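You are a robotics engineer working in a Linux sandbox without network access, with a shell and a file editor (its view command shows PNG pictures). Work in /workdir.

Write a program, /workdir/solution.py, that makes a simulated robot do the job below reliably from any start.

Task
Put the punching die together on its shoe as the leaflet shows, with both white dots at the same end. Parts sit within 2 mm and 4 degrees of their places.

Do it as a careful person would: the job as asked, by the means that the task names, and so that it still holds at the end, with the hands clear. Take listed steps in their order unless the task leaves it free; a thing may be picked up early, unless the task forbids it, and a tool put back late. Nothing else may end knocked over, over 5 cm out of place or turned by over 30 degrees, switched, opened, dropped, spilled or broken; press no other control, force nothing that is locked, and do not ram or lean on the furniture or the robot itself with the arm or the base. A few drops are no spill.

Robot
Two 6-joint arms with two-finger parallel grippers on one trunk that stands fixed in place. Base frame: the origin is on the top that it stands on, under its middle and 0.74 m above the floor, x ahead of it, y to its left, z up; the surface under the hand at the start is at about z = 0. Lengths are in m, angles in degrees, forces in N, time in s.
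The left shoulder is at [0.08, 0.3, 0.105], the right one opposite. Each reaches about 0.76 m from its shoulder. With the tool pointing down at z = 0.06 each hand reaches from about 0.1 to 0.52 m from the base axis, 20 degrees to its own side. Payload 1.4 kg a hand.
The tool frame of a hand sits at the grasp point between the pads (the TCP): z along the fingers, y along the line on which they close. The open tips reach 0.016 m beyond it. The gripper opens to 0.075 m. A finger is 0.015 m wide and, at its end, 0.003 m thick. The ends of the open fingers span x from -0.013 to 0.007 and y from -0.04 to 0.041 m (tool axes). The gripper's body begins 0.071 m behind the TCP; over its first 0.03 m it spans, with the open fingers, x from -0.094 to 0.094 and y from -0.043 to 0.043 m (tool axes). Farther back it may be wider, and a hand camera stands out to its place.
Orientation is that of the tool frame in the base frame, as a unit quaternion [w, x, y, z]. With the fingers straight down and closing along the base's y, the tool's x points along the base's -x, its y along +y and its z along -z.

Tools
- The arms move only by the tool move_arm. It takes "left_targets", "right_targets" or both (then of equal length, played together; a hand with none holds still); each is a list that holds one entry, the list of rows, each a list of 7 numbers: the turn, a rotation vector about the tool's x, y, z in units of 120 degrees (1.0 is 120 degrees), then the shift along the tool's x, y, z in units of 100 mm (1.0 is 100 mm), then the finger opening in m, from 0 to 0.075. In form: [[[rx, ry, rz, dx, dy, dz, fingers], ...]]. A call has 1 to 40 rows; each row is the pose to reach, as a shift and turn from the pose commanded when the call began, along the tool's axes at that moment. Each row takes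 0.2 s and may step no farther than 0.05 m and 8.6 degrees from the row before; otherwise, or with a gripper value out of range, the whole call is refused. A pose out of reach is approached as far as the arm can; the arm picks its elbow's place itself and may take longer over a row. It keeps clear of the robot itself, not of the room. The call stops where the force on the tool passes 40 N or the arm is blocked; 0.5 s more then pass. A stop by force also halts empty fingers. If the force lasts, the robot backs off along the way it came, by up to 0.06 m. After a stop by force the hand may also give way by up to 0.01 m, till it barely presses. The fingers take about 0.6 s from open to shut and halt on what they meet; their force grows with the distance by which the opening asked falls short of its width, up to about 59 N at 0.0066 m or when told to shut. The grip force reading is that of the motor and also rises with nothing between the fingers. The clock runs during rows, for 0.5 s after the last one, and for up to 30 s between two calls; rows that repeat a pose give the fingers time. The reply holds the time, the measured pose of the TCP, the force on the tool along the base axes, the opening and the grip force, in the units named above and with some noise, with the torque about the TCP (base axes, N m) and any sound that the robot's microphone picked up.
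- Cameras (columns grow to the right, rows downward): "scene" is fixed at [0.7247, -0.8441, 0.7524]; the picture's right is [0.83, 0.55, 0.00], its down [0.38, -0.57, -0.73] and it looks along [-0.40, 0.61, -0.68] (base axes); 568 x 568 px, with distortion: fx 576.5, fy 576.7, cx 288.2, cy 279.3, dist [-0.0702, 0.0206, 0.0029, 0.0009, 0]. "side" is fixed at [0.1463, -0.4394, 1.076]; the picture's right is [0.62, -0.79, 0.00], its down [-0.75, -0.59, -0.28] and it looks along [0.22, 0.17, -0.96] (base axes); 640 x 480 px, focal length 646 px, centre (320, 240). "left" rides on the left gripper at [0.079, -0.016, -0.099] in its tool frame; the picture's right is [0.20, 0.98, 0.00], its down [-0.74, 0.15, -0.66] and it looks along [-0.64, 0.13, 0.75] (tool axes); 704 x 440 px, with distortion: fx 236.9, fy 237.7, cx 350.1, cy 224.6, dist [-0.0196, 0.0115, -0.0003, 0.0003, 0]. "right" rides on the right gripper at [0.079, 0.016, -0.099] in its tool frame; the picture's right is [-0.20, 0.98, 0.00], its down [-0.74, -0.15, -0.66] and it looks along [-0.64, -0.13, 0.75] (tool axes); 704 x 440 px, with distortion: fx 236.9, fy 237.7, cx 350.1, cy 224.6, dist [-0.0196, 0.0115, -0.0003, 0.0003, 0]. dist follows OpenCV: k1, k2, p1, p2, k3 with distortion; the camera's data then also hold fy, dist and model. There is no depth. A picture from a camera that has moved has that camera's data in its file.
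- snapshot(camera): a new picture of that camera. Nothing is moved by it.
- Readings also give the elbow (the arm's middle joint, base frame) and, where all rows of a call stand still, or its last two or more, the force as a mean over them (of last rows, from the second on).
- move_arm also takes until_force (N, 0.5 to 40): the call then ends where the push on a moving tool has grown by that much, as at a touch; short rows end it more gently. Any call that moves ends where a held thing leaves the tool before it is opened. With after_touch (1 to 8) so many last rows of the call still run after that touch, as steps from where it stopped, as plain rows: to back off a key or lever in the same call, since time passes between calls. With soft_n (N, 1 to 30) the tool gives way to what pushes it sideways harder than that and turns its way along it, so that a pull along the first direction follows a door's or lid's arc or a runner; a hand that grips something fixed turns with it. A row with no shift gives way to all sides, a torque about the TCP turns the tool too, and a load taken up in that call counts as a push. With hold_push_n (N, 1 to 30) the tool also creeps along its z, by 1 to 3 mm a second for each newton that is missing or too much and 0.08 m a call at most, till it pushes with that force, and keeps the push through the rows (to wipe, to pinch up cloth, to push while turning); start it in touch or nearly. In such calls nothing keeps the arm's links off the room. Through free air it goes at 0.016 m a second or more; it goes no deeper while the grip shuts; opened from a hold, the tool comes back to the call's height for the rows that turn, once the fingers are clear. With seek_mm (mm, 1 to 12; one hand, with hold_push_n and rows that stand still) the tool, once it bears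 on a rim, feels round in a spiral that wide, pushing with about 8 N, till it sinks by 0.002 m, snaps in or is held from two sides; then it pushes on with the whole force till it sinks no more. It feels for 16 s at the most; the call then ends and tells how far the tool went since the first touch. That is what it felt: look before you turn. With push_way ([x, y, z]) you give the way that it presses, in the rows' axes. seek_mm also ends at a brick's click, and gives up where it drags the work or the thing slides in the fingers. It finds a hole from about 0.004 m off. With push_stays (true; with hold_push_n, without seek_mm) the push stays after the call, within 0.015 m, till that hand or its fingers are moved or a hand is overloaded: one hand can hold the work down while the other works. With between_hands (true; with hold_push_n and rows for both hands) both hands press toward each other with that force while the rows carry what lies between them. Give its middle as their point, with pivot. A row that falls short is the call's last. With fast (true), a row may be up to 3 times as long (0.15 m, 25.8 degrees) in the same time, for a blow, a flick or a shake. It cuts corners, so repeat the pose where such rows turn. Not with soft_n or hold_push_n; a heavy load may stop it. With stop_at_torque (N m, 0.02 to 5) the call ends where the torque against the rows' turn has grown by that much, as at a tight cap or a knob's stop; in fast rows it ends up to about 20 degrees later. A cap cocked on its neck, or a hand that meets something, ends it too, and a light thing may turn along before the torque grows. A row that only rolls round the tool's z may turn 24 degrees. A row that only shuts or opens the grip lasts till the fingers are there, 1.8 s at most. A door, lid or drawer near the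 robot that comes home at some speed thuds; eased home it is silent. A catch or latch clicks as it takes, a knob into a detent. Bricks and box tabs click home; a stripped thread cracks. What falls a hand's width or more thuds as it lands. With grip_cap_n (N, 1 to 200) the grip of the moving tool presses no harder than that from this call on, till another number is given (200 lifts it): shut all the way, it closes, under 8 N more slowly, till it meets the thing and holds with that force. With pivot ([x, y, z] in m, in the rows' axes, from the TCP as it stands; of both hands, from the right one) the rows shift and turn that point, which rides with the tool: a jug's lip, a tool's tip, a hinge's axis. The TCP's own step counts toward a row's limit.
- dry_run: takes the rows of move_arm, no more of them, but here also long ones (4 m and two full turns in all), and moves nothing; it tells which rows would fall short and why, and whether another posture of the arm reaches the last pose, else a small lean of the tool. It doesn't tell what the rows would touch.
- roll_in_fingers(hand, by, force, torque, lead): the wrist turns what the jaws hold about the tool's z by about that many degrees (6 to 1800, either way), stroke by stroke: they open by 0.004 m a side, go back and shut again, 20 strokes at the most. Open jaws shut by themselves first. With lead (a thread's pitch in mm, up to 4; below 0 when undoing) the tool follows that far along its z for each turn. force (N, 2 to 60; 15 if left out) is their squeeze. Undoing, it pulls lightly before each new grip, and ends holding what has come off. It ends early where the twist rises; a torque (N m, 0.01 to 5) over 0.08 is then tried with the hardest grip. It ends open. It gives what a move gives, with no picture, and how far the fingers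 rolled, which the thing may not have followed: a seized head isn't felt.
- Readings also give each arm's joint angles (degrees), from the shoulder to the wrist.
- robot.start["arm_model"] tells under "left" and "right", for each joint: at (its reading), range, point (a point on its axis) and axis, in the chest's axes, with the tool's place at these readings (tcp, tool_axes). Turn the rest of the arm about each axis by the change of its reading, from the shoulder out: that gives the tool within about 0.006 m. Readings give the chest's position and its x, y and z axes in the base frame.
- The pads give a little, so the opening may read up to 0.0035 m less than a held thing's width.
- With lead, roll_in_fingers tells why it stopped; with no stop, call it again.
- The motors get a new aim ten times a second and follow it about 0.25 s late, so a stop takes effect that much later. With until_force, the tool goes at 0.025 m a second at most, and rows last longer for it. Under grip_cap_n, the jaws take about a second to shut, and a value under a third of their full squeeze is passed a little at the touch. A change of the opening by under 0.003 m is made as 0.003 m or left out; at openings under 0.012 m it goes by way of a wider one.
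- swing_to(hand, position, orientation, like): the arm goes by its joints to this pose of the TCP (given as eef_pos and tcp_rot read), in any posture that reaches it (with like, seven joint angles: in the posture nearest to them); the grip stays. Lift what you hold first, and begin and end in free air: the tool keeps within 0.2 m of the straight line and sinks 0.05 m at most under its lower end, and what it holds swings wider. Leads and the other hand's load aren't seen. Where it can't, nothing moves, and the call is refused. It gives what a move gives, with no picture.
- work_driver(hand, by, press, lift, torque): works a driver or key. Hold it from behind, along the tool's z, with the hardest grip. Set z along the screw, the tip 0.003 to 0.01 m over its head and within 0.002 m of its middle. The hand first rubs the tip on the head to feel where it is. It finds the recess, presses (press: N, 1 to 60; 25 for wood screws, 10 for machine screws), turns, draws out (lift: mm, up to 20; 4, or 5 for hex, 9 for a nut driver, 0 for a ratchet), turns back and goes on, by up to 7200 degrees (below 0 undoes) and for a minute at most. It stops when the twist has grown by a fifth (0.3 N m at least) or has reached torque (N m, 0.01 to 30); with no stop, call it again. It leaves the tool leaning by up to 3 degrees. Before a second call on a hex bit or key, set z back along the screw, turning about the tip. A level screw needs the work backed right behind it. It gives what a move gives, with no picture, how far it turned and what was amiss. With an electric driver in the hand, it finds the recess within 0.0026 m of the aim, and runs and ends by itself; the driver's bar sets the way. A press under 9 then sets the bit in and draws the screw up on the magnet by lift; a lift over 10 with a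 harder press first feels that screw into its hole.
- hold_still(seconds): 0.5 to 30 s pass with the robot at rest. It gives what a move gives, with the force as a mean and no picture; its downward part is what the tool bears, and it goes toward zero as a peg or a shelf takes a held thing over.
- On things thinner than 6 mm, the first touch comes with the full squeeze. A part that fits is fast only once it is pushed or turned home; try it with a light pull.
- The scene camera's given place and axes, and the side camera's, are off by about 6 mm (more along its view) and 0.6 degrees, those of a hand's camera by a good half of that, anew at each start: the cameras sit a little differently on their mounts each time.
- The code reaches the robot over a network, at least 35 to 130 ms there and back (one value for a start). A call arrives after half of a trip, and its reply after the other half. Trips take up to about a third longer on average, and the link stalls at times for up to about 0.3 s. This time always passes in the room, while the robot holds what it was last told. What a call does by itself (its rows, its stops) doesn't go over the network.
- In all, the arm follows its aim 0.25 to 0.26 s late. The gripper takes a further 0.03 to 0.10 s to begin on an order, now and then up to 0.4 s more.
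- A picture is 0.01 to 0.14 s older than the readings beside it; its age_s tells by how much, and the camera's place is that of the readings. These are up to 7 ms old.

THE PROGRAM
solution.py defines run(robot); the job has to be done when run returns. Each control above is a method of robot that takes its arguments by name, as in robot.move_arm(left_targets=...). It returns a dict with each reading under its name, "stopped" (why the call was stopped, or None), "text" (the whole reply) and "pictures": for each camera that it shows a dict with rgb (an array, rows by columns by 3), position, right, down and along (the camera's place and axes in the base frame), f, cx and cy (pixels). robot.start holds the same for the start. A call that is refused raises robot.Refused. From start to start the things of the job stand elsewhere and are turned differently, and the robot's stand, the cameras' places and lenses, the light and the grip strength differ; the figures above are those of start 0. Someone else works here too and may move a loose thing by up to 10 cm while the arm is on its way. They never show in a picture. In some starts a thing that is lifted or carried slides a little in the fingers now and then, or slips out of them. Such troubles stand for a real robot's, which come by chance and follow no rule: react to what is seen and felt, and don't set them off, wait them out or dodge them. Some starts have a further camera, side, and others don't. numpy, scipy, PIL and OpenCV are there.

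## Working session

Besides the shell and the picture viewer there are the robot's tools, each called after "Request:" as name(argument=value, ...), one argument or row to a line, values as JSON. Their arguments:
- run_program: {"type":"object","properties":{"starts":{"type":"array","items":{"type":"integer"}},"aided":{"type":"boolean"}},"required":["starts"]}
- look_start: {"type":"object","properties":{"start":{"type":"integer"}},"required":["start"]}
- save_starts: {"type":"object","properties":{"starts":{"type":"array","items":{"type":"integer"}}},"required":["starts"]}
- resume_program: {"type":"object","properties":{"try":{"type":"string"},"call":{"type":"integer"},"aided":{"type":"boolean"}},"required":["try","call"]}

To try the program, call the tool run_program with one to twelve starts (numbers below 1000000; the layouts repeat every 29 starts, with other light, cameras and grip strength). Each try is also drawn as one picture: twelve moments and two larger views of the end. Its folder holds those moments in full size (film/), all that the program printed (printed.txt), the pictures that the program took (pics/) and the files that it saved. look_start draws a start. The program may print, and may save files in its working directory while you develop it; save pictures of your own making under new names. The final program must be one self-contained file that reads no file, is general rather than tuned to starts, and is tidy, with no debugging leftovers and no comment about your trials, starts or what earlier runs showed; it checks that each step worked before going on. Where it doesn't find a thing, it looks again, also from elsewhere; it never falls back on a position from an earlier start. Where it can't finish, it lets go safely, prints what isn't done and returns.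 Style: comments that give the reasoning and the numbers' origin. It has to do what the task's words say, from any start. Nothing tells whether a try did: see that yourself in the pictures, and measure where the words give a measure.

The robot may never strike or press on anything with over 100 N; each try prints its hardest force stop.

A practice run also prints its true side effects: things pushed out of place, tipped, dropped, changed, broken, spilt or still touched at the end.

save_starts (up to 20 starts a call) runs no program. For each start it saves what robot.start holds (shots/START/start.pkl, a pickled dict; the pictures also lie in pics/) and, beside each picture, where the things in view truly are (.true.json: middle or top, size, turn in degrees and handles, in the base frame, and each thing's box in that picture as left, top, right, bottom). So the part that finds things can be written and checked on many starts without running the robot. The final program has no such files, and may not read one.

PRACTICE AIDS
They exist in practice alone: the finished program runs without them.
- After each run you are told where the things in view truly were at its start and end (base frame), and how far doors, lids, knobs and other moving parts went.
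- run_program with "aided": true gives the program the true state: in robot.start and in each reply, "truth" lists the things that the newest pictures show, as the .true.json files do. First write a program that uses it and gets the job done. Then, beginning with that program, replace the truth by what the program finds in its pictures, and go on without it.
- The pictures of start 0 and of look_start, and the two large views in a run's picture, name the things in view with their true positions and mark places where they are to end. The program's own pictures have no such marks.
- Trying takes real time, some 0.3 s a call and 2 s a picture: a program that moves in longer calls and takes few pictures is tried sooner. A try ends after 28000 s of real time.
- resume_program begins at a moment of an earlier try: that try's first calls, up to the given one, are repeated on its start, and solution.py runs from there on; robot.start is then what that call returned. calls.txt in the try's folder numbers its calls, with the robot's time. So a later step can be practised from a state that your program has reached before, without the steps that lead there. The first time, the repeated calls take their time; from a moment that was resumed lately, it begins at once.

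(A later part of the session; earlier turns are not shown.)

```bash
cd /workdir && ls && wc -l src/*
```

```text
build.py
dev
go.sh
lay.py
pics
runs
shots
solution.py
src
src_v1
start0
tr.py
v
  141 src/10_basics.py
   73 src/20_solids.py
   86 src/30_parts.py
  226 src/40_arm.py
  228 src/50_pictures.py
  162 src/60_fit.py
  182 src/65_find.py
  309 src/70_plan.py
  447 src/80_job.py
 1854 total
```

```bash
cd /workdir && cat src/10_basics.py src/20_solids.py src/30_parts.py
```

```text
import functools
import itertools

import cv2
import numpy as np
from numpy.linalg import inv as inverse
from scipy.ndimage import gaussian_filter1d
from scipy.sparse import csr_matrix
from scipy.spatial import ConvexHull
from scipy.spatial.distance import cdist
from scipy.spatial.transform import Rotation

MM = 1e-3
DEG = np.pi / 180
UP = np.array([0.0, 0.0, 1.0])


# ---------------------------------------------------------------------------
# Poses: 4 x 4 matrices. Most helpers also take stacks of them.
# ---------------------------------------------------------------------------

def shift(x, y=0.0, z=0.0):
    """A pure translation, from three numbers or from a stack of points."""
    p = np.array([x, y, z]) if np.ndim(x) == 0 else np.asarray(x)
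    pose = np.zeros(p.shape[:-1] + (4, 4)) + np.eye(4)
    pose[..., :3, 3] = p
    return pose


def spin(axis, angle):
    """A pure turn about coordinate axis 0, 1 or 2."""
    i, j = (axis + 1) % 3, (axis + 2) % 3
    pose = np.zeros(np.shape(angle) + (4, 4)) + np.eye(4)
    pose[..., i, i] = pose[..., j, j] = np.cos(angle)
    pose[..., j, i] = np.sin(angle)
    pose[..., i, j] = -np.sin(angle)
    return pose


def twist(x):
    """The pose given by a rotation vector x[:3] and a shift x[3:]."""
    x = np.asarray(x, float)
    pose = shift(x[..., 3:])
    pose[..., :3, :3] = Rotation.from_rotvec(x[..., :3]).as_matrix()
    return pose


def untwist(pose):
    return np.concatenate([Rotation.from_matrix(pose[..., :3, :3]).as_rotvec(), pose[..., :3, 3]], -1)


def apply(pose, points):
    """Points (n x 3, or one point) carried by a pose or by each pose of a stack."""
    points = np.asarray(points, float)
    moved = points @ np.swapaxes(pose[..., :3, :3], -1, -2)
    return moved + (pose[..., :3, 3] if points.ndim == 1 else pose[..., None, :3, 3])


def standing(x, y, yaw=0.0, z=0.0):
    return shift(x, y, z) @ spin(2, yaw)


def yaw_of(pose):
    return np.arctan2(pose[..., 1, 0], pose[..., 0, 0])


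def lean_of(pose):
    return np.arccos(np.clip(pose[..., 2, 2], -1, 1))


def wrap(angle):
    return (angle + np.pi) % (2 * np.pi) - np.pi


def norm(v):
    return np.linalg.norm(v, axis=-1)


def unit(v):
    return v / np.maximum(norm(v), 1e-12)[..., None]


# ---------------------------------------------------------------------------
# Arm kinematics. Lengths and limits are those of robot.start["arm_model"];
# the left arm is the right one's mirror image in its readings only.
# ---------------------------------------------------------------------------

SIDE = {"right": 1, "left": -1}
JOINT_AXES = (2, 1, 1, 1, 0, 2)
JOINT_STEPS = np.array([[0, 0, 0], [0.02, 0, 0], [0, 0, 0.264], [-0.06, 0, 0.245], [0, 0, 0.0739], [0, 0, 0]])
WRIST_TO_TCP = np.array([0.044, 0, 0.1664])
ELBOW_BEND = np.arctan2(0.06, 0.245)


def arm_base(hand):
    return np.array([0.06, -0.3 * SIDE[hand], 0.105])


def link_poses(hand, q):
    pose, poses = shift(arm_base(hand)), []
    for j, axis in enumerate(JOINT_AXES):
        pose = pose @ shift(JOINT_STEPS[j]) @ spin(axis, q[..., j])
        poses.append(pose)
    return poses


def forward(hand, q):
    return link_poses(hand, q)[5] @ shift(WRIST_TO_TCP)


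def joints_for(hand, tool):
    """Closed-form inverse kinematics, elbow up; NaN where the pose is out of reach."""
    wrist = apply(tool, -WRIST_TO_TCP) - arm_base(hand)
    q1 = np.arctan2(wrist[..., 1], wrist[..., 0])
    m = spin(2, -q1) @ tool
    pitch = np.arctan2(m[..., 0, 2], m[..., 2, 2]) % (2 * np.pi)
    q5 = -np.arcsin(np.clip(m[..., 1, 2], -1, 1))
    q6 = np.arctan2(m[..., 1, 0], m[..., 1, 1])
    upper, fore, last = norm(JOINT_STEPS[2:5])
    r = norm(wrist[..., :2]) - JOINT_STEPS[1, 0] - last * np.sin(pitch)
    z = wrist[..., 2] - last * np.cos(pitch)
    cosine = (r * r + z * z - upper ** 2 - fore ** 2) / (2 * upper * fore)
    bend = np.arccos(np.where(abs(cosine) < 1, cosine, np.nan))
    q2 = np.arctan2(r, z) - np.arctan2(fore * np.sin(bend), upper + fore * cosine)
    q3 = bend + ELBOW_BEND
    return np.stack([q1, q2, q3, pitch - q2 - q3, q5, q6], -1)


def jacobian(hand, q):
    """Turn and shift of the TCP (base axes) for each joint's unit turn."""
    links = link_poses(hand, q)
    tcp = apply(links[5], WRIST_TO_TCP)
    axes = np.array([link[:3, axis] for link, axis in zip(links, JOINT_AXES)])
    return np.hstack([axes, np.cross(axes, tcp - np.array([link[:3, 3] for link in links]))]).T


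def tool_pose(point, heading, pitch):
    """The tool at a point with its jaws level, fingers leaning by pitch toward the heading."""
    return shift(np.asarray(point, float)) @ spin(2, heading) @ spin(1, np.pi - pitch)


# ---------------------------------------------------------------------------
# Solids: convex bodies that give edges to look for, hide other edges and
# have to be kept clear of.
# ---------------------------------------------------------------------------

class Solid:
    def __init__(self, points, planes=None):
        self.points = np.array(points, float)
        if planes is None:
            planes = np.unique(ConvexHull(self.points).equations.round(6), axis=0)
        self.planes = planes
        self.centre = (self.points.min(0) + self.points.max(0)) / 2
        self.radius = norm(self.points - self.centre).max()

    def distance(self, points):
        """Signed distance; beside an edge or corner it errs on the short side."""
        return (points @ self.planes[:, :3].T + self.planes[:, 3]).max(-1)

    def hides(self, eye, points, grow):
        """Whether the body, grown by that much, lies between the eye and each point."""
        start = eye @ self.planes[:, :3].T + self.planes[:, 3] - grow
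        rate = (points - eye) @ self.planes[:, :3].T
        t = -start / np.where(abs(rate) < 1e-12, 1e-12, rate)
        enter = np.where(rate < 0, t, 0).max(1)
        leave = np.where(rate < 0, 1, t).min(1)
        return enter < np.minimum(leave, 1)

    def edges(self, eye):
        """The outline as seen from the eye: start and end points of its pieces."""
        ahead = unit(self.centre - eye)
        across = unit(np.cross(ahead, np.eye(3)[np.argmin(abs(ahead))]))
        rays = self.points - eye
        flat = rays @ np.array([across, np.cross(ahead, across)]).T / np.maximum(rays @ ahead, 1e-3)[:, None]
        ring = self.points[cv2.convexHull(flat.astype(np.float32), returnPoints=False)[:, 0]]
        return ring, np.roll(ring, -1, 0)


class Box(Solid):
    def __init__(self, length, width, z0, z1, x=0.0):
        self.low, self.high = np.array([x - length / 2, -width / 2, z0]), np.array([x + length / 2, width / 2, z1])
        super().__init__(list(itertools.product(*zip(self.low, self.high))))

    def distance(self, points):
        out = np.maximum(self.low - points, points - self.high)
        return norm(np.maximum(out, 0)) + np.minimum(out.max(-1), 0)

    def edges(self, eye):
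        """Every edge that borders a face turned to the eye."""
        facing = np.where(self.points == self.low, eye < self.low, eye > self.high)
        pairs = [(i, i | bit) for axis, bit in enumerate((4, 2, 1)) for i in range(8)
                 if not i & bit and np.delete(facing[i], axis).any()]
        return self.points[[i for i, _ in pairs]], self.points[[j for _, j in pairs]]


def circle(radius, z, x=0.0, y=0.0, count=48):
    a = np.arange(count) * 2 * np.pi / count
    return np.c_[x + radius * np.cos(a), y + radius * np.sin(a), np.full(count, z)]


class Cylinder(Solid):
    def __init__(self, diameter, z0, z1, bevel=0.0):
        self.r, self.z0, self.z1 = diameter / 2, z0, z1
        profile = [(self.r - bevel, z0), (self.r, z0 + bevel), (self.r, z1 - bevel), (self.r - bevel, z1)]
        sides = np.c_[circle(1, 0, count=16), np.full(16, -self.r)]
        super().__init__(np.vstack([circle(r, z) for r, z in dict.fromkeys(profile)]),
                         np.vstack([sides, [0, 0, 1, -z1], [0, 0, -1, z0]]))

    def distance(self, points):
        side = norm(points[..., :2]) - self.r
        end = np.maximum(self.z0 - points[..., 2], points[..., 2] - self.z1)
        return np.hypot(np.maximum(side, 0), np.maximum(end, 0)) + np.minimum(np.maximum(side, end), 0)


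# ---------------------------------------------------------------------------
# The parts. Sizes are as measured in close pictures. A part's frame lies in
# the middle of its foot; on the plates x runs away from the white dot.
# ---------------------------------------------------------------------------

class Kind:
    """A shape: solids, and rims (diameter, z, x, y) of the bores and dots on top of them.

    The weight (N) is that of so much steel, or as the wrist's sag under it tells.
    """

    def __init__(self, name, solids, rims=(), weight=0.5):
        self.name, self.solids, self.weight = name, solids, weight
        self.rims = [circle(d / 2 * MM, *np.multiply(place, MM)) for d, *place in rims]
        self.points = np.vstack([solid.points for solid in solids])
        self.height = self.points[:, 2].max()
        self.radius = norm(self.points[:, :2]).max()
        self.size = norm(self.points).max()
        self.round = all(isinstance(solid, Cylinder) for solid in solids)


def rod(diameter, z0, z1, bevel=0.0):
    return Cylinder(diameter * MM, z0 * MM, z1 * MM, bevel * MM)


def slab(length, width, thickness):
    return Box(length * MM, width * MM, 0, thickness * MM)


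SHOE = Kind("shoe", [slab(196, 90, 24)],
            [(16.2, 24, -74, 0), (16.2, 24, 74, 0), (22.2, 24, -25, 0), (28.2, 24, 25, 0), (8, 24, -50, -28.6)])
STRIPPER = Kind("stripper plate", [slab(180, 36, 11)],
                [(16.5, 11, -74, 0), (16.5, 11, 74, 0), (21, 11, -25, 0), (27, 11, 25, 0), (8, 11, -50, -11)], 4.8)
TOP_PLATE = Kind("top plate", [slab(184, 44, 18), rod(20, 18, 45.5)], [(16.7, 18, -74, 0), (16.7, 18, 74, 0)], 3.7)
PILLAR = Kind("pillar", [rod(15.9, 0, 112, 1)], weight=1.7)
COLLAR = Kind("collar", [rod(28, 0, 14, 0.8)], [(17, 13.5)])
SMALL_BUTTON = Kind("small button", [rod(21.8, 0, 28, 1)], [(8.6, 27)])
LARGE_BUTTON = Kind("large button", [rod(27.6, 0, 28, 1)], [(13.7, 27)])
RED_SPRING = Kind("red spring", [rod(20, 0, 28, 0.5)], [(9.8, 28)])
YELLOW_SPRING = Kind("yellow spring", [rod(26, 0, 28, 0.5)], [(14.7, 28)])
SMALL_PUNCH = Kind("small punch", [rod(18, 36, 46), rod(8, 0, 36)])
LARGE_PUNCH = Kind("large punch", [rod(24, 36, 46), rod(13, 0, 36)])
RACK = Kind("rack", [slab(222, 48, 25)], [(17, 25, -85, 0), (17, 25, -28.3, 0), (9.5, 25, 28.3, 0), (14.5, 25, 85, 0)])
# The leaflet leans back by 30 degrees on an easel; its face looks along -y.
LEAFLET_FACE = np.array([(-210, -96, 0), (210, -96, 0), (210, 54, 265), (-210, 54, 265)]) * MM
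LEAFLET = Kind("leaflet", [Solid(np.vstack([LEAFLET_FACE, LEAFLET_FACE + [0, MM, 0]]))])
EASEL = Kind("easel", [Solid(np.vstack([LEAFLET_FACE, LEAFLET_FACE[:2] * [1, -1, 1]]))])
DOTS = {SHOE: SHOE.rims[-1].mean(0), STRIPPER: STRIPPER.rims[-1].mean(0)}


class Thing:
    def __init__(self, kind, pose):
        self.kind, self.pose = kind, pose

    def distance(self, points):
        local = apply(inverse(self.pose), points)
        return np.min([solid.distance(local) for solid in self.kind.solids], 0)

    def hides(self, eye, points, grow):
        back = inverse(self.pose)
        eye, points = apply(back, eye), apply(back, points)
        return np.any([solid.hides(eye, points, grow) for solid in self.kind.solids], 0)


# ---------------------------------------------------------------------------
# The gripper, in its tool frame, as measured in pictures of it (mm).
# ---------------------------------------------------------------------------

OPEN = 0.075
# A finger's corners: x, distance outward from its pad, z.
FINGER = np.array([(7, 0, 16), (7, 3, 16), (-3, 0, 16), (-3, 3, 16), (7, 8, -8), (-26, 0, -8), (7, 26, -48),
                   (-62, 0, -50), (-62, 26, -50), (7, 0, -68), (7, 26, -68), (-62, 0, -68), (-62, 26, -68)]) * MM
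FINGERTIP = np.array([6, 1.5, 15.5]) * MM
GRIPPER_BODY = Box(0.086, 0.09, -0.115, -0.062, x=-0.044)


def on_both_fingers(points, opening):
    points = np.atleast_2d(points) + [0, opening / 2, 0]
    return points, points * [1, -1, 1]


@functools.lru_cache(maxsize=None)
def gripper_shape(opening):
    return Kind("gripper", [GRIPPER_BODY] + [Solid(corners) for corners in on_both_fingers(FINGER, opening)])
```

```bash
cd /workdir && cat src/40_arm.py src/50_pictures.py
```

```text
# ---------------------------------------------------------------------------
# One arm: what its readings mean, and how to bring it where it should be.
# ---------------------------------------------------------------------------

class Trouble(Exception):
    """A step did not go as planned; the message says what was seen or felt."""


# Friction holds each joint back like a dead band, of these half-widths in the readings of a reversal.
PLAY = np.array([0.06, 0.22, 0.17, 0.5, 0.3, 0.4]) * DEG
SCATTER = np.array([0.3, 0.6, 1.1, 0.8, 0.5, 0.5]) * DEG  # how far the same move differs from one time to the next
STIFFNESS = np.array([430, 430, 430, 15, 15, 15])  # N m per radian by which a joint's command is ahead of its reading
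FLEX = MM / 6  # per newton, the links bend by this much more than the readings tell
HARDEST_PUSH = 32  # N, as read: a push fit takes up to 25, friction up to 6, and at 40 the robot stops
RUN_UP = np.array([0.25, 0.4, 0.7, 0.6, 0.4, 0.5]) * DEG  # a turn that surely takes up a joint's play
WRIST_LAG = np.array([0, 0, 0, 0.6, 0.6, 0.6])  # in rows: the wrist settles about 0.12 s later than the arm
# Joint ranges less 3 degrees, by which a command may run ahead. The elbow is straight at 14 degrees.
LOWEST = np.array([-140, -85, 22, -85, -85, -115]) * DEG
HIGHEST = np.array([140, 115, 170, 85.5, 85, 115]) * DEG
FOLDED = np.array([0, -15, 82, 81, 0, 0]) * DEG  # the hand is 0.27 m up and within 0.29 m of its base
PAD = np.array([2, 0, 12]) * MM  # a point near the fingertip that has pad all round it
# An arm's errors: six joint offsets, the sag of joints 2 to 4 under a unit of gravity_loads, and the turn
# and shift of its camera's mount and of its base. Spreads and usual values are as calibrations give them.
OFFSETS, SAG, MOUNT, BASE = slice(0, 6), slice(6, 9), slice(9, 15), slice(15, 21)
ERROR_SPREAD = np.r_[np.array([0.5, 1, 1, 3, 3, 3, 0.3, 0.3, 0.4, 0.4, 0.4, 0.4]) * DEG, np.array([4, 4, 7]) * MM,
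                     np.array([0.3, 0.7, 0.1]) * DEG, np.array([8, 5, 3]) * MM]
USUAL_ERRORS = np.r_[np.zeros(6), np.array([0.25, 0.15, 0.95]) * DEG, np.zeros(7), -0.8 * DEG, np.zeros(4)]
ROW_SHIFT, ROW_TURN = 0.046, 8 * DEG  # a row may step 0.05 m and 8.6 degrees
TRAVEL_STEP = 0.035


def gravity_loads(q):
    """The arm's own weight on joints 2 to 4, roughly in proportion to the links' masses."""
    wrist = 0.5 * np.sin(q[..., 1] + q[..., 2] + q[..., 3])
    elbow = wrist + np.sin(q[..., 1] + q[..., 2] - ELBOW_BEND)
    zero = np.zeros_like(wrist)
    return np.stack([zero, elbow + 1.2 * np.sin(q[..., 1]), elbow, wrist, zero, zero], -1)


def joint_errors(q, errors):
    """True minus read joint angles."""
    return errors[OFFSETS] + gravity_loads(q) * np.r_[0, errors[SAG], 0, 0]


def base_error(hand, errors):
    return shift(arm_base(hand)) @ twist(errors[BASE]) @ shift(-arm_base(hand))


def true_tool(hand, q, errors):
    return base_error(hand, errors) @ forward(hand, q + joint_errors(q, errors))


def pose_from_axes(axes, position):
    pose = shift(np.array(position, float))
    pose[:3, :3] = Rotation.from_matrix(np.transpose(axes)).as_matrix()
    return pose


def given_camera_pose(data):
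    return pose_from_axes([data["right"], data["down"], data["along"]], data["position"])


class Arm:
    def __init__(self, robot, hand):
        self.robot, self.hand = robot, hand
        model = robot.start["arm_model"][hand]
        tool = pose_from_axes(model["tool_axes"], np.add(model["tcp"], [0, 0, arm_base(hand)[2]]))
        self.given_mount = inverse(tool) @ given_camera_pose(robot.start["pictures"][hand])
        self.errors = USUAL_ERRORS.copy()
        self.local = np.eye(4)  # what the latest picture shows beyond these errors
        self.q = joints_for(hand, tool)
        self.aim = self.q.copy()  # the commanded pose, as joint angles
        self.goal = self.q.copy()  # the readings that this command was meant to give
        self.way = np.zeros(6)  # the sense in which each joint turned last
        self.bias = np.zeros(6)  # command minus reading, apart from friction and load
        self.opening = self.width = OPEN
        self.force = 0.0
        self.held = None  # the thing in the fingers
        self.in_hand = None  # and its pose in the tool frame
        self.parked = FOLDED - [25 * DEG * SIDE[hand], 0, 0, 0, 0, 0]  # turned away from the other arm

    @property
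    def mount(self):
        return self.given_mount @ twist(self.errors[MOUNT])

    @property
    def pose(self):
        return self.pose_at(self.q)

    def pose_at(self, q):
        """Where the tool truly is at these readings."""
        return self.local @ true_tool(self.hand, q, self.errors)

    def joints_at(self, pose):
        true = joints_for(self.hand, inverse(self.local @ base_error(self.hand, self.errors)) @ pose)
        return true - joint_errors(true - self.errors[OFFSETS], self.errors)

    def read(self, reply):
        """The position is read more finely than the joints, so they are worked out from it."""
        w, x, y, z = reply[self.hand + "_tcp_rot"]
        tool = shift(np.array(reply[self.hand + "_eef_pos"], float))
        tool[:3, :3] = Rotation.from_quat([x, y, z, w]).as_matrix()
        a, s = reply[self.hand + "_joint angles"], SIDE[self.hand]
        coarse = np.array([a[0] * s, a[1], a[3], a[4], (a[5] - 90) * s, a[6] * s]) * DEG
        have = forward(self.hand, coarse)
        miss = np.r_[untwist(tool @ inverse(have))[:3], tool[:3, 3] - have[:3, 3]]
        weight = 1 / np.repeat([0.07 * DEG, 0.08 * MM], 3)
        rows = np.vstack([jacobian(self.hand, coarse) * weight[:, None], np.eye(6) / (0.04 * DEG)])
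        self.q = coarse + np.linalg.lstsq(rows, np.r_[miss * weight, np.zeros(6)], rcond=None)[0]
        self.width, self.force = reply[self.hand + "_width"], norm(reply[self.hand + "_wrist_force"])
        if self.held:
            self.held.pose = self.pose @ self.in_hand

    def lead_for(self, q, point, force):
        """How far the command has to be ahead of the joints for a point of the tool to press straight down."""
        lever = forward(self.hand, q)[:3, :3] @ point
        return -force * np.r_[np.cross(lever, UP), UP] @ jacobian(self.hand, q) / STIFFNESS

    def rows_between(self, a, b, step, turn):
        tools = forward(self.hand, np.linspace(a, b, 9))
        moves = untwist(inverse(tools[:-1]) @ tools[1:])
        return int(max(8 * norm(moves[:, 3:]).max() / step, 8 * norm(moves[:, :3]).max() / turn) * 0.999) + 1

    def play(self, aims):
        """Sends joint aims as rows; 22 rows at most turn the tool by less than half a turn."""
        aims = np.vstack([np.linspace(a, b, self.rows_between(a, b, ROW_SHIFT, ROW_TURN) + 1)[1:]
                          for a, b in zip([self.aim] + list(aims), aims)])
        for first in range(0, len(aims), 22):
            chunk = aims[first:first + 22]
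            steps = untwist(inverse(forward(self.hand, self.aim)) @ forward(self.hand, chunk))
            rows = np.c_[steps[:, :3] / (120 * DEG), steps[:, 3:] / 0.1, np.full(len(chunk), self.opening)]
            reply = self.robot.move_arm(**{self.hand + "_targets": [rows.tolist()]})
            self.read(reply)
            if reply["stopped"]:
                # After a stop the command is the measured pose.
                self.aim, self.goal = self.q.copy(), self.q.copy()
                self.way, self.bias = np.zeros(6), np.zeros(6)
                raise Trouble(reply["stopped"])
            self.aim = chunk[-1]

    def follow(self, goals, step=TRAVEL_STEP, rest=2, free=True):
        """Goes through these readings, with each joint's command ahead by its friction, its lag and its load.

        In free air what is left over is allowed for from then on; of mere scatter, only a third.
        """
        path, ways, turning_from = [self.goal], [], self.q if free else self.goal
        for goal in goals:
            change = goal - turning_from
            self.way = np.where(abs(change) > 0.004 * DEG, np.sign(change), self.way)
            count = self.rows_between(path[-1], goal, step, 0.8 * ROW_TURN)
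            shares = np.linspace(0, 1, count + 1)[1:]
            if count > 2:  # short steps at both ends keep the load from swinging
                shares = np.r_[shares[0] / 3, shares[:-1], 1 - shares[0] / 3, 1]
            path += list(path[-1] + (goal - path[-1]) * shares[:, None])
            ways += [self.way] * len(shares)
            turning_from = goal
        self.goal = path[-1]
        path, ways = np.array(path + path[-1:] * rest), np.array(ways + ways[-1:] * rest)
        aims = path[1:] + self.bias + PLAY * ways + WRIST_LAG * np.gradient(path, axis=0)[1:]
        if self.held:
            middle = apply(self.in_hand, self.held.kind.height / 2 * UP)
            aims -= [self.lead_for(q, middle, self.held.kind.weight) for q in path[1:]]
        self.play(aims)
        if free:
            miss = self.goal - self.q
            self.bias = np.clip(self.bias + miss - 0.65 * np.clip(miss, -SCATTER, SCATTER), -6 * DEG, 6 * DEG)

    def reach(self, poses):
        goals = self.joints_at(poses)
        if not ((goals > LOWEST - 2 * DEG) & (goals < HIGHEST + 2 * DEG)).all():
            raise Trouble(f"out of the {self.hand} arm's reach")
        return goals

    def glide(self, pose, step=0.012, rest=2, free=True):
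        """Goes straight to a pose close by, by that step a row."""
        start = self.pose_at(self.goal)
        move = untwist(inverse(start) @ pose)
        shares = np.linspace(0, 1, int(norm(move[3:]) / step) + 2)[1:]
        self.follow(self.reach(start @ twist(shares[:, None] * move)), 2 * step, rest, free)
        trace("steer", self, pose, free)

    def come_down(self, pose, height=6 * MM):
        """Reaches a pose from above, with every joint already turning as it will on the way farther down.

        Small corrections drown in the joints' play. Made again from above, the same way repeats to a millimetre.
        """
        goal, above, below = self.reach(shift(np.outer([0, height, -3 * MM], UP)) @ pose)
        way = np.where(below < goal, -1, 1)
        start = goal - way * np.maximum((goal - above) * way, RUN_UP)
        self.follow([start, start, (start + 2 * goal) / 3, goal], 0.012, rest=3)
        trace("down", self, pose, True)

    def press(self, point, force):
        """Presses straight down with a point of the tool; gives that point's height.

        A command that merely lies deeper would not do: the soft wrist gives way, and the push turns sideways.
        """
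        aim = self.q + self.bias + self.lead_for(self.q, point, force)
        self.play([(self.aim + aim) / 2, aim, aim, aim])
        self.goal = self.q.copy()
        trace("press", self, point, force)
        return apply(self.pose, point)[2] + force * FLEX

    def relax(self):
        """Takes all force off what the tool touches, so that nothing springs away when the fingers open."""
        for _ in range(2):
            self.press(PAD, -1)

    def press_home(self, point, height):
        """Presses no harder than it takes to keep the point going, until it has stopped at that height."""
        force, before = 14, np.inf
        for _ in range(20):
            now = self.press(point, force)
            if now > before - MM:
                if now < height + 0.5 * MM or self.force > HARDEST_PUSH or force > 1.4 * HARDEST_PUSH:
                    break
                force += 4
            before = now
        self.press(point, force / 2)
        self.relax()

    def set_opening(self, opening):
        self.opening = float(np.clip(opening, 0, OPEN))
        self.play([self.aim] * 4)


# ---------------------------------------------------------------------------
# Pictures, and the calibration of the arms from the grain of the bench top.
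# ---------------------------------------------------------------------------

GAMMA = 2.2
SIFT = cv2.SIFT_create(1200, contrastThreshold=0.01, edgeThreshold=12)


def tints(rgb):
    """Log brightness, red over green, and green over blue."""
    level = np.log(rgb + 4)
    return level @ np.array([[1 / 3, 1, 0], [1 / 3, -1, 1], [1 / 3, 0, -1]], np.float32)


class Picture:
    def __init__(self, arm, data):
        self.arm, self.rgb = arm, data["rgb"]
        self.focal = np.array([data["f"], data.get("fy", data["f"])])
        self.centre = np.array([data["cx"], data["cy"]]) - 0.5  # pixel middles lie on whole numbers here
        self.dist = np.array(data.get("dist", np.zeros(5)), float)
        self.q = joints_for(arm.hand, given_camera_pose(data) @ inverse(arm.given_mount))
        if np.isnan(self.q).any():
            self.q = arm.q
        self.pose = arm.pose_at(self.q) @ arm.mount
        self.width = arm.width
        self.own = np.zeros(6)  # this picture's turn and shift beyond the arm's errors

    @property
    def eye(self):
        return self.pose[:3, 3]

    @property
    def tool(self):
        return self.pose @ inverse(self.arm.mount)

    @property
    def gripper(self):
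        return Thing(gripper_shape(self.width), self.tool)

    def project(self, points, pose=None):
        """Pixels of points; those behind the camera land far outside the picture."""
        pose = self.pose if pose is None else pose
        local = (points - pose[:3, 3]) @ pose[:3, :3]
        ahead = local[..., 2] > 0.005
        depth = np.where(ahead, local[..., 2], 1)
        a, b = np.where(ahead, local[..., 0] / depth, 9), local[..., 1] / depth
        k1, k2, p1, p2, k3 = self.dist
        r = np.minimum(a * a + b * b, 4)
        gain = 1 + r * (k1 + r * (k2 + r * k3))
        return np.stack([a * gain + 2 * p1 * a * b + p2 * (r + 2 * a * a),
                         b * gain + p1 * (r + 2 * b * b) + 2 * p2 * a * b], -1) * self.focal + self.centre

    def rays(self, pixels):
        """Directions in the camera's frame, scaled to a depth of 1."""
        matrix = np.array([[self.focal[0], 0, self.centre[0]], [0, self.focal[1], self.centre[1]], [0, 0, 1]])
        flat = cv2.undistortPoints(np.asarray(pixels, float).reshape(-1, 1, 2), matrix, self.dist)[:, 0]
        return np.c_[flat, np.ones(len(flat))]

    def inside(self, pixels, margin=0):
        size = np.array(self.rgb.shape[1::-1])
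        return ((pixels >= margin) & (pixels <= size - 1 - margin)).all(-1)

    @staticmethod
    def sample(image, pixels):
        return cv2.remap(image, pixels.astype(np.float32), None, cv2.INTER_LINEAR)

    def clear_of_gripper(self):
        mask = np.ones(self.rgb.shape[:2], np.uint8)
        for solid in gripper_shape(self.width).solids:
            outline = cv2.convexHull(self.project(solid.points, self.arm.mount).astype(np.int32))
            cv2.fillConvexPoly(mask, outline, 0)
        return cv2.erode(mask, np.ones((5, 5), np.uint8))

    def tints_beside_wood(self):
        """Tints as differences from the bench's wood, which takes out the light and the camera's cast."""
        tint = tints(self.rgb.astype(np.float32))
        rows, columns = np.mgrid[4:tint.shape[0]:8, 4:tint.shape[1]:8].reshape(2, -1)
        looks_down = self.rays(np.c_[columns, rows]) @ self.pose[2, :3] < -0.4
        some = tint[rows, columns][looks_down]
        woody = some[(abs(some[:, 1] - 0.22) < 0.17) & (abs(some[:, 2] - 0.42) < 0.27) & (some[:, 0] > 3.8)]
        return tint - (np.median(woody, 0) if len(woody) > 20 else np.float32([4.8, 0.2, 0.4]))

    def wood(self):
        tint = cv2.GaussianBlur(self.tints_beside_wood(), (0, 0), 1)
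        return ((abs(tint) < [0.7, 0.05, 0.11]).all(-1) & (self.clear_of_gripper() > 0)).astype(np.float32)

    def find_grain(self):
        """Features of the wood, taken in a view from straight above so that all pictures agree."""
        height = self.eye[2]
        self.cell, half = max(height / 300, 0.7 * MM), 300
        middle = self.eye[:2] + self.pose[:2, 2] * height
        steps = np.arange(-half, half) * self.cell
        spots = np.stack(np.broadcast_arrays(middle[0] + steps[:, None], middle[1] + steps, 0.0), -1)
        pixels = self.project(spots)
        valid = ((self.sample(self.wood(), pixels) > 0.99) & (norm(spots - self.eye) < 2.4 * height)).astype(np.float32)
        grey = np.log(self.sample(self.rgb.mean(2, dtype=np.float32), pixels) + 4)
        shade = cv2.GaussianBlur(grey * valid, (0, 0), 12) / (cv2.GaussianBlur(valid, (0, 0), 12) + 1e-6)
        view = np.clip(128 + 700 * (grey - shade) * valid, 0, 255).astype(np.uint8)
        found = SIFT.detect(view, cv2.erode(valid.astype(np.uint8), np.ones((11, 11), np.uint8)))
        found = [cv2.KeyPoint(*k.pt, k.size, 0, k.response, k.octave)
                 for k in {k.pt: k for k in found if k.size < 14}.values()]
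        self.grain = np.zeros((0, 3))
        if len(found) >= 10:
            found, marks = SIFT.compute(view, found)
            cells = np.array([k.pt[::-1] for k in found]) - 0.25 - half
            self.grain = np.c_[middle + cells * self.cell, np.zeros(len(cells))]
            self.grain_marks = np.sqrt(marks / (marks.sum(1, keepdims=True) + 1e-6))
            self.grain_rays = self.rays(self.project(self.grain))


def shared_grain(a, b, slack):
    """Rays of the same spots of grain in two pictures whose poses may be off by the slack (m)."""
    if not len(a.grain) or not len(b.grain):
        return None
    alike = np.where(cdist(a.grain, b.grain) < slack, a.grain_marks @ b.grain_marks.T, 0)
    partner = alike.argmax(1)
    second, best = np.partition(alike, -2, 1)[:, -2:].T
    mine = np.flatnonzero((best > 0.85) & (1 - best < 0.7 * (1 - second))
                          & (alike.argmax(0)[partner] == np.arange(len(partner))))
    if len(mine) < 10:
        return None
    theirs = partner[mine]
    agree = cv2.findHomography(a.grain[mine, :2], b.grain[theirs, :2], cv2.RANSAC, 1.5 * max(a.cell, b.cell))[1]
    if agree is None or agree.sum() < 10:
        return None
    keep = np.flatnonzero(agree)
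    keep = keep[::1 + len(keep) // 80]
    return a.grain_rays[mine[keep]], b.grain_rays[theirs[keep]]


def fingertip_pixels(pictures):
    """The tips of the open fingers. The brightest of all pictures shows them dark on a light ground."""
    first = pictures[0]
    light = np.sort([(p.rgb.mean(2) / 255) ** GAMMA for p in pictures], 0)[-2]
    light = np.minimum(light, np.percentile(light[:len(light) // 2], 30))  # an even ground, as light as the wood
    tips = []
    for tip in on_both_fingers(FINGERTIP, first.width):
        left, top = first.project(tip[0], first.arm.mount).astype(int) - 26
        patch = cv2.resize(light[top:top + 74, left:left + 52], None, fx=4, fy=4, interpolation=cv2.INTER_CUBIC)
        dark = patch < (np.median(patch[:40]) + np.percentile(patch[-60:], 10)) / 2
        labels = cv2.connectedComponents(dark.astype(np.uint8))[1]
        rows, columns = np.nonzero(labels == np.bincount(labels[-8:][dark[-8:]], minlength=1).argmax())
        if rows.min() > 3:
            end = rows < rows.min() + 6
            tips.append((tip[0], np.array([left + (columns[end].mean() + 0.5) / 4, top + rows.min() / 4]) - 0.5))
    return tips


class Calibration:
    """Finds both arms' errors by making all pictures agree on where the grain lies."""
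    OWN_SPREAD = np.repeat([0.15 * DEG, 0.6 * MM], 3)  # what such fits leave over from pose to pose

    def __init__(self, arms):
        self.arms, self.pictures, self.links, self.tips = list(arms), [], [], []

    def add(self, picture, slack, most=20):
        picture.find_grain()
        if len(picture.grain):
            middle = picture.grain.mean(0)
            shared = [np.sum(norm(p.grain - middle) < 0.15) for p in self.pictures]
            for other in np.argsort(shared)[::-1][:most]:
                # The lower picture is the sharper one, so its spots are carried into the other.
                pair = sorted([(other, self.pictures[other]), (len(self.pictures), picture)], key=lambda p: p[1].eye[2])
                rays = shared_grain(pair[0][1], pair[1][1], slack) if shared[other] else None
                if rays:
                    self.links.append(np.c_[np.tile([pair[0][0], pair[1][0]], (len(rays[0]), 1)), rays[0], rays[1]])
        self.pictures.append(picture)

    def cameras(self, errors):
        poses = np.zeros((len(self.pictures), 4, 4))
        for arm, mine in zip(self.arms, errors.reshape(2, -1)):
            which = [i for i, p in enumerate(self.pictures) if p.arm is arm]
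            q = np.array([self.pictures[i].q for i in which]).reshape(-1, 6)
            poses[which] = true_tool(arm.hand, q, mine) @ arm.given_mount @ twist(mine[MOUNT])
        return poses

    def grain_equations(self, cameras, tolerance):
        """Normal equations in each camera's own turn and shift, from misses in pixels."""
        links = np.vstack(self.links)
        i, j, from_i, from_j = links[:, 0].astype(int), links[:, 1].astype(int), links[:, 2:5], links[:, 5:]
        turn_i, turn_j, focal = cameras[i, :3, :3], cameras[j, :3, :3], self.pictures[0].focal[0]
        ray = np.einsum("nab,nb->na", turn_i, from_i)
        length = -cameras[i, 2, 3] / ray[:, 2]
        seen = np.einsum("nba,nb->na", turn_j, cameras[i, :3, 3] + ray * length[:, None] - cameras[j, :3, 3])
        flat = seen[:, :2] / seen[:, 2:]
        miss = (flat - from_j[:, :2]) * focal
        by_seen = np.concatenate([np.tile(np.eye(2), (len(i), 1, 1)), -flat[..., None]], 2) * focal / seen[:, 2:, None]
        along_ray = np.eye(3) - ray[:, :, None] * UP / ray[:, 2:, None]
        by_spot = by_seen @ np.swapaxes(turn_j, 1, 2) @ along_ray @ turn_i
        slopes = np.concatenate([np.cross((from_i * length[:, None])[:, None], by_spot), by_spot,
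                                 np.cross(by_seen, seen[:, None]), -by_seen], 2)
        weight = 1 / np.sqrt(1 + (miss ** 2).sum(1) / tolerance ** 2) / 0.7
        columns = np.c_[6 * i[:, None] + np.arange(6), 6 * j[:, None] + np.arange(6)]
        matrix = csr_matrix(((slopes * weight[:, None, None]).ravel(),
                             (np.repeat(np.arange(2 * len(i)), 12), np.repeat(columns, 2, 0).ravel())),
                            shape=(2 * len(i), 6 * len(cameras)))
        self.miss = np.median(norm(miss))
        return (matrix.T @ matrix).toarray(), matrix.T @ (miss * weight[:, None]).ravel()

    def tip_misses(self, errors):
        mounts = {arm: arm.given_mount @ twist(mine[MOUNT]) for arm, mine in zip(self.arms, errors.reshape(2, -1))}
        return np.ravel([p.project(tip, mounts[p.arm]) - pixel for p, tip, pixel in self.tips]) / 0.3

    def solve(self, tolerances):
        """Gauss-Newton steps that trust misses up to each of the tolerances (pixels) in turn."""
        count = 2 * len(USUAL_ERRORS)
        x = np.concatenate([arm.errors for arm in self.arms] + [p.own for p in self.pictures])
        usual = np.r_[USUAL_ERRORS, USUAL_ERRORS, np.zeros(len(x) - count)]
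        spread = np.r_[ERROR_SPREAD, ERROR_SPREAD, np.tile(self.OWN_SPREAD, len(self.pictures))]
        nudges = np.eye(count) * 1e-6
        for tolerance in tolerances if self.links else ():
            errors, cameras = x[:count], self.cameras(x[:count])
            matrix, pull = self.grain_equations(cameras @ twist(x[count:].reshape(-1, 6)), tolerance)
            moved = np.array([inverse(cameras) @ self.cameras(errors + nudge) for nudge in nudges])
            chain = np.c_[moved[..., [2, 0, 1, 0, 1, 2], [1, 2, 0, 3, 3, 3]].reshape(count, -1).T * 1e6, np.eye(len(pull))]
            matrix, pull = chain.T @ matrix @ chain + np.diag(spread ** -2), chain.T @ pull + (x - usual) / spread ** 2
            tips = self.tip_misses(errors)
            slopes = np.array([self.tip_misses(errors + nudge) - tips for nudge in nudges]) * 1e6
            matrix[:count, :count] += slopes @ slopes.T
            pull[:count] += slopes @ tips
            x = x - np.linalg.solve(matrix, pull)
        for arm, mine in zip(self.arms, x[:count].reshape(2, -1)):
            arm.errors = mine
        for picture, camera, own in zip(self.pictures, self.cameras(x[:count]), x[count:].reshape(-1, 6)):
            picture.own, picture.pose = own, camera @ twist(own)
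            picture.arm.local = picture.pose @ inverse(camera)
```

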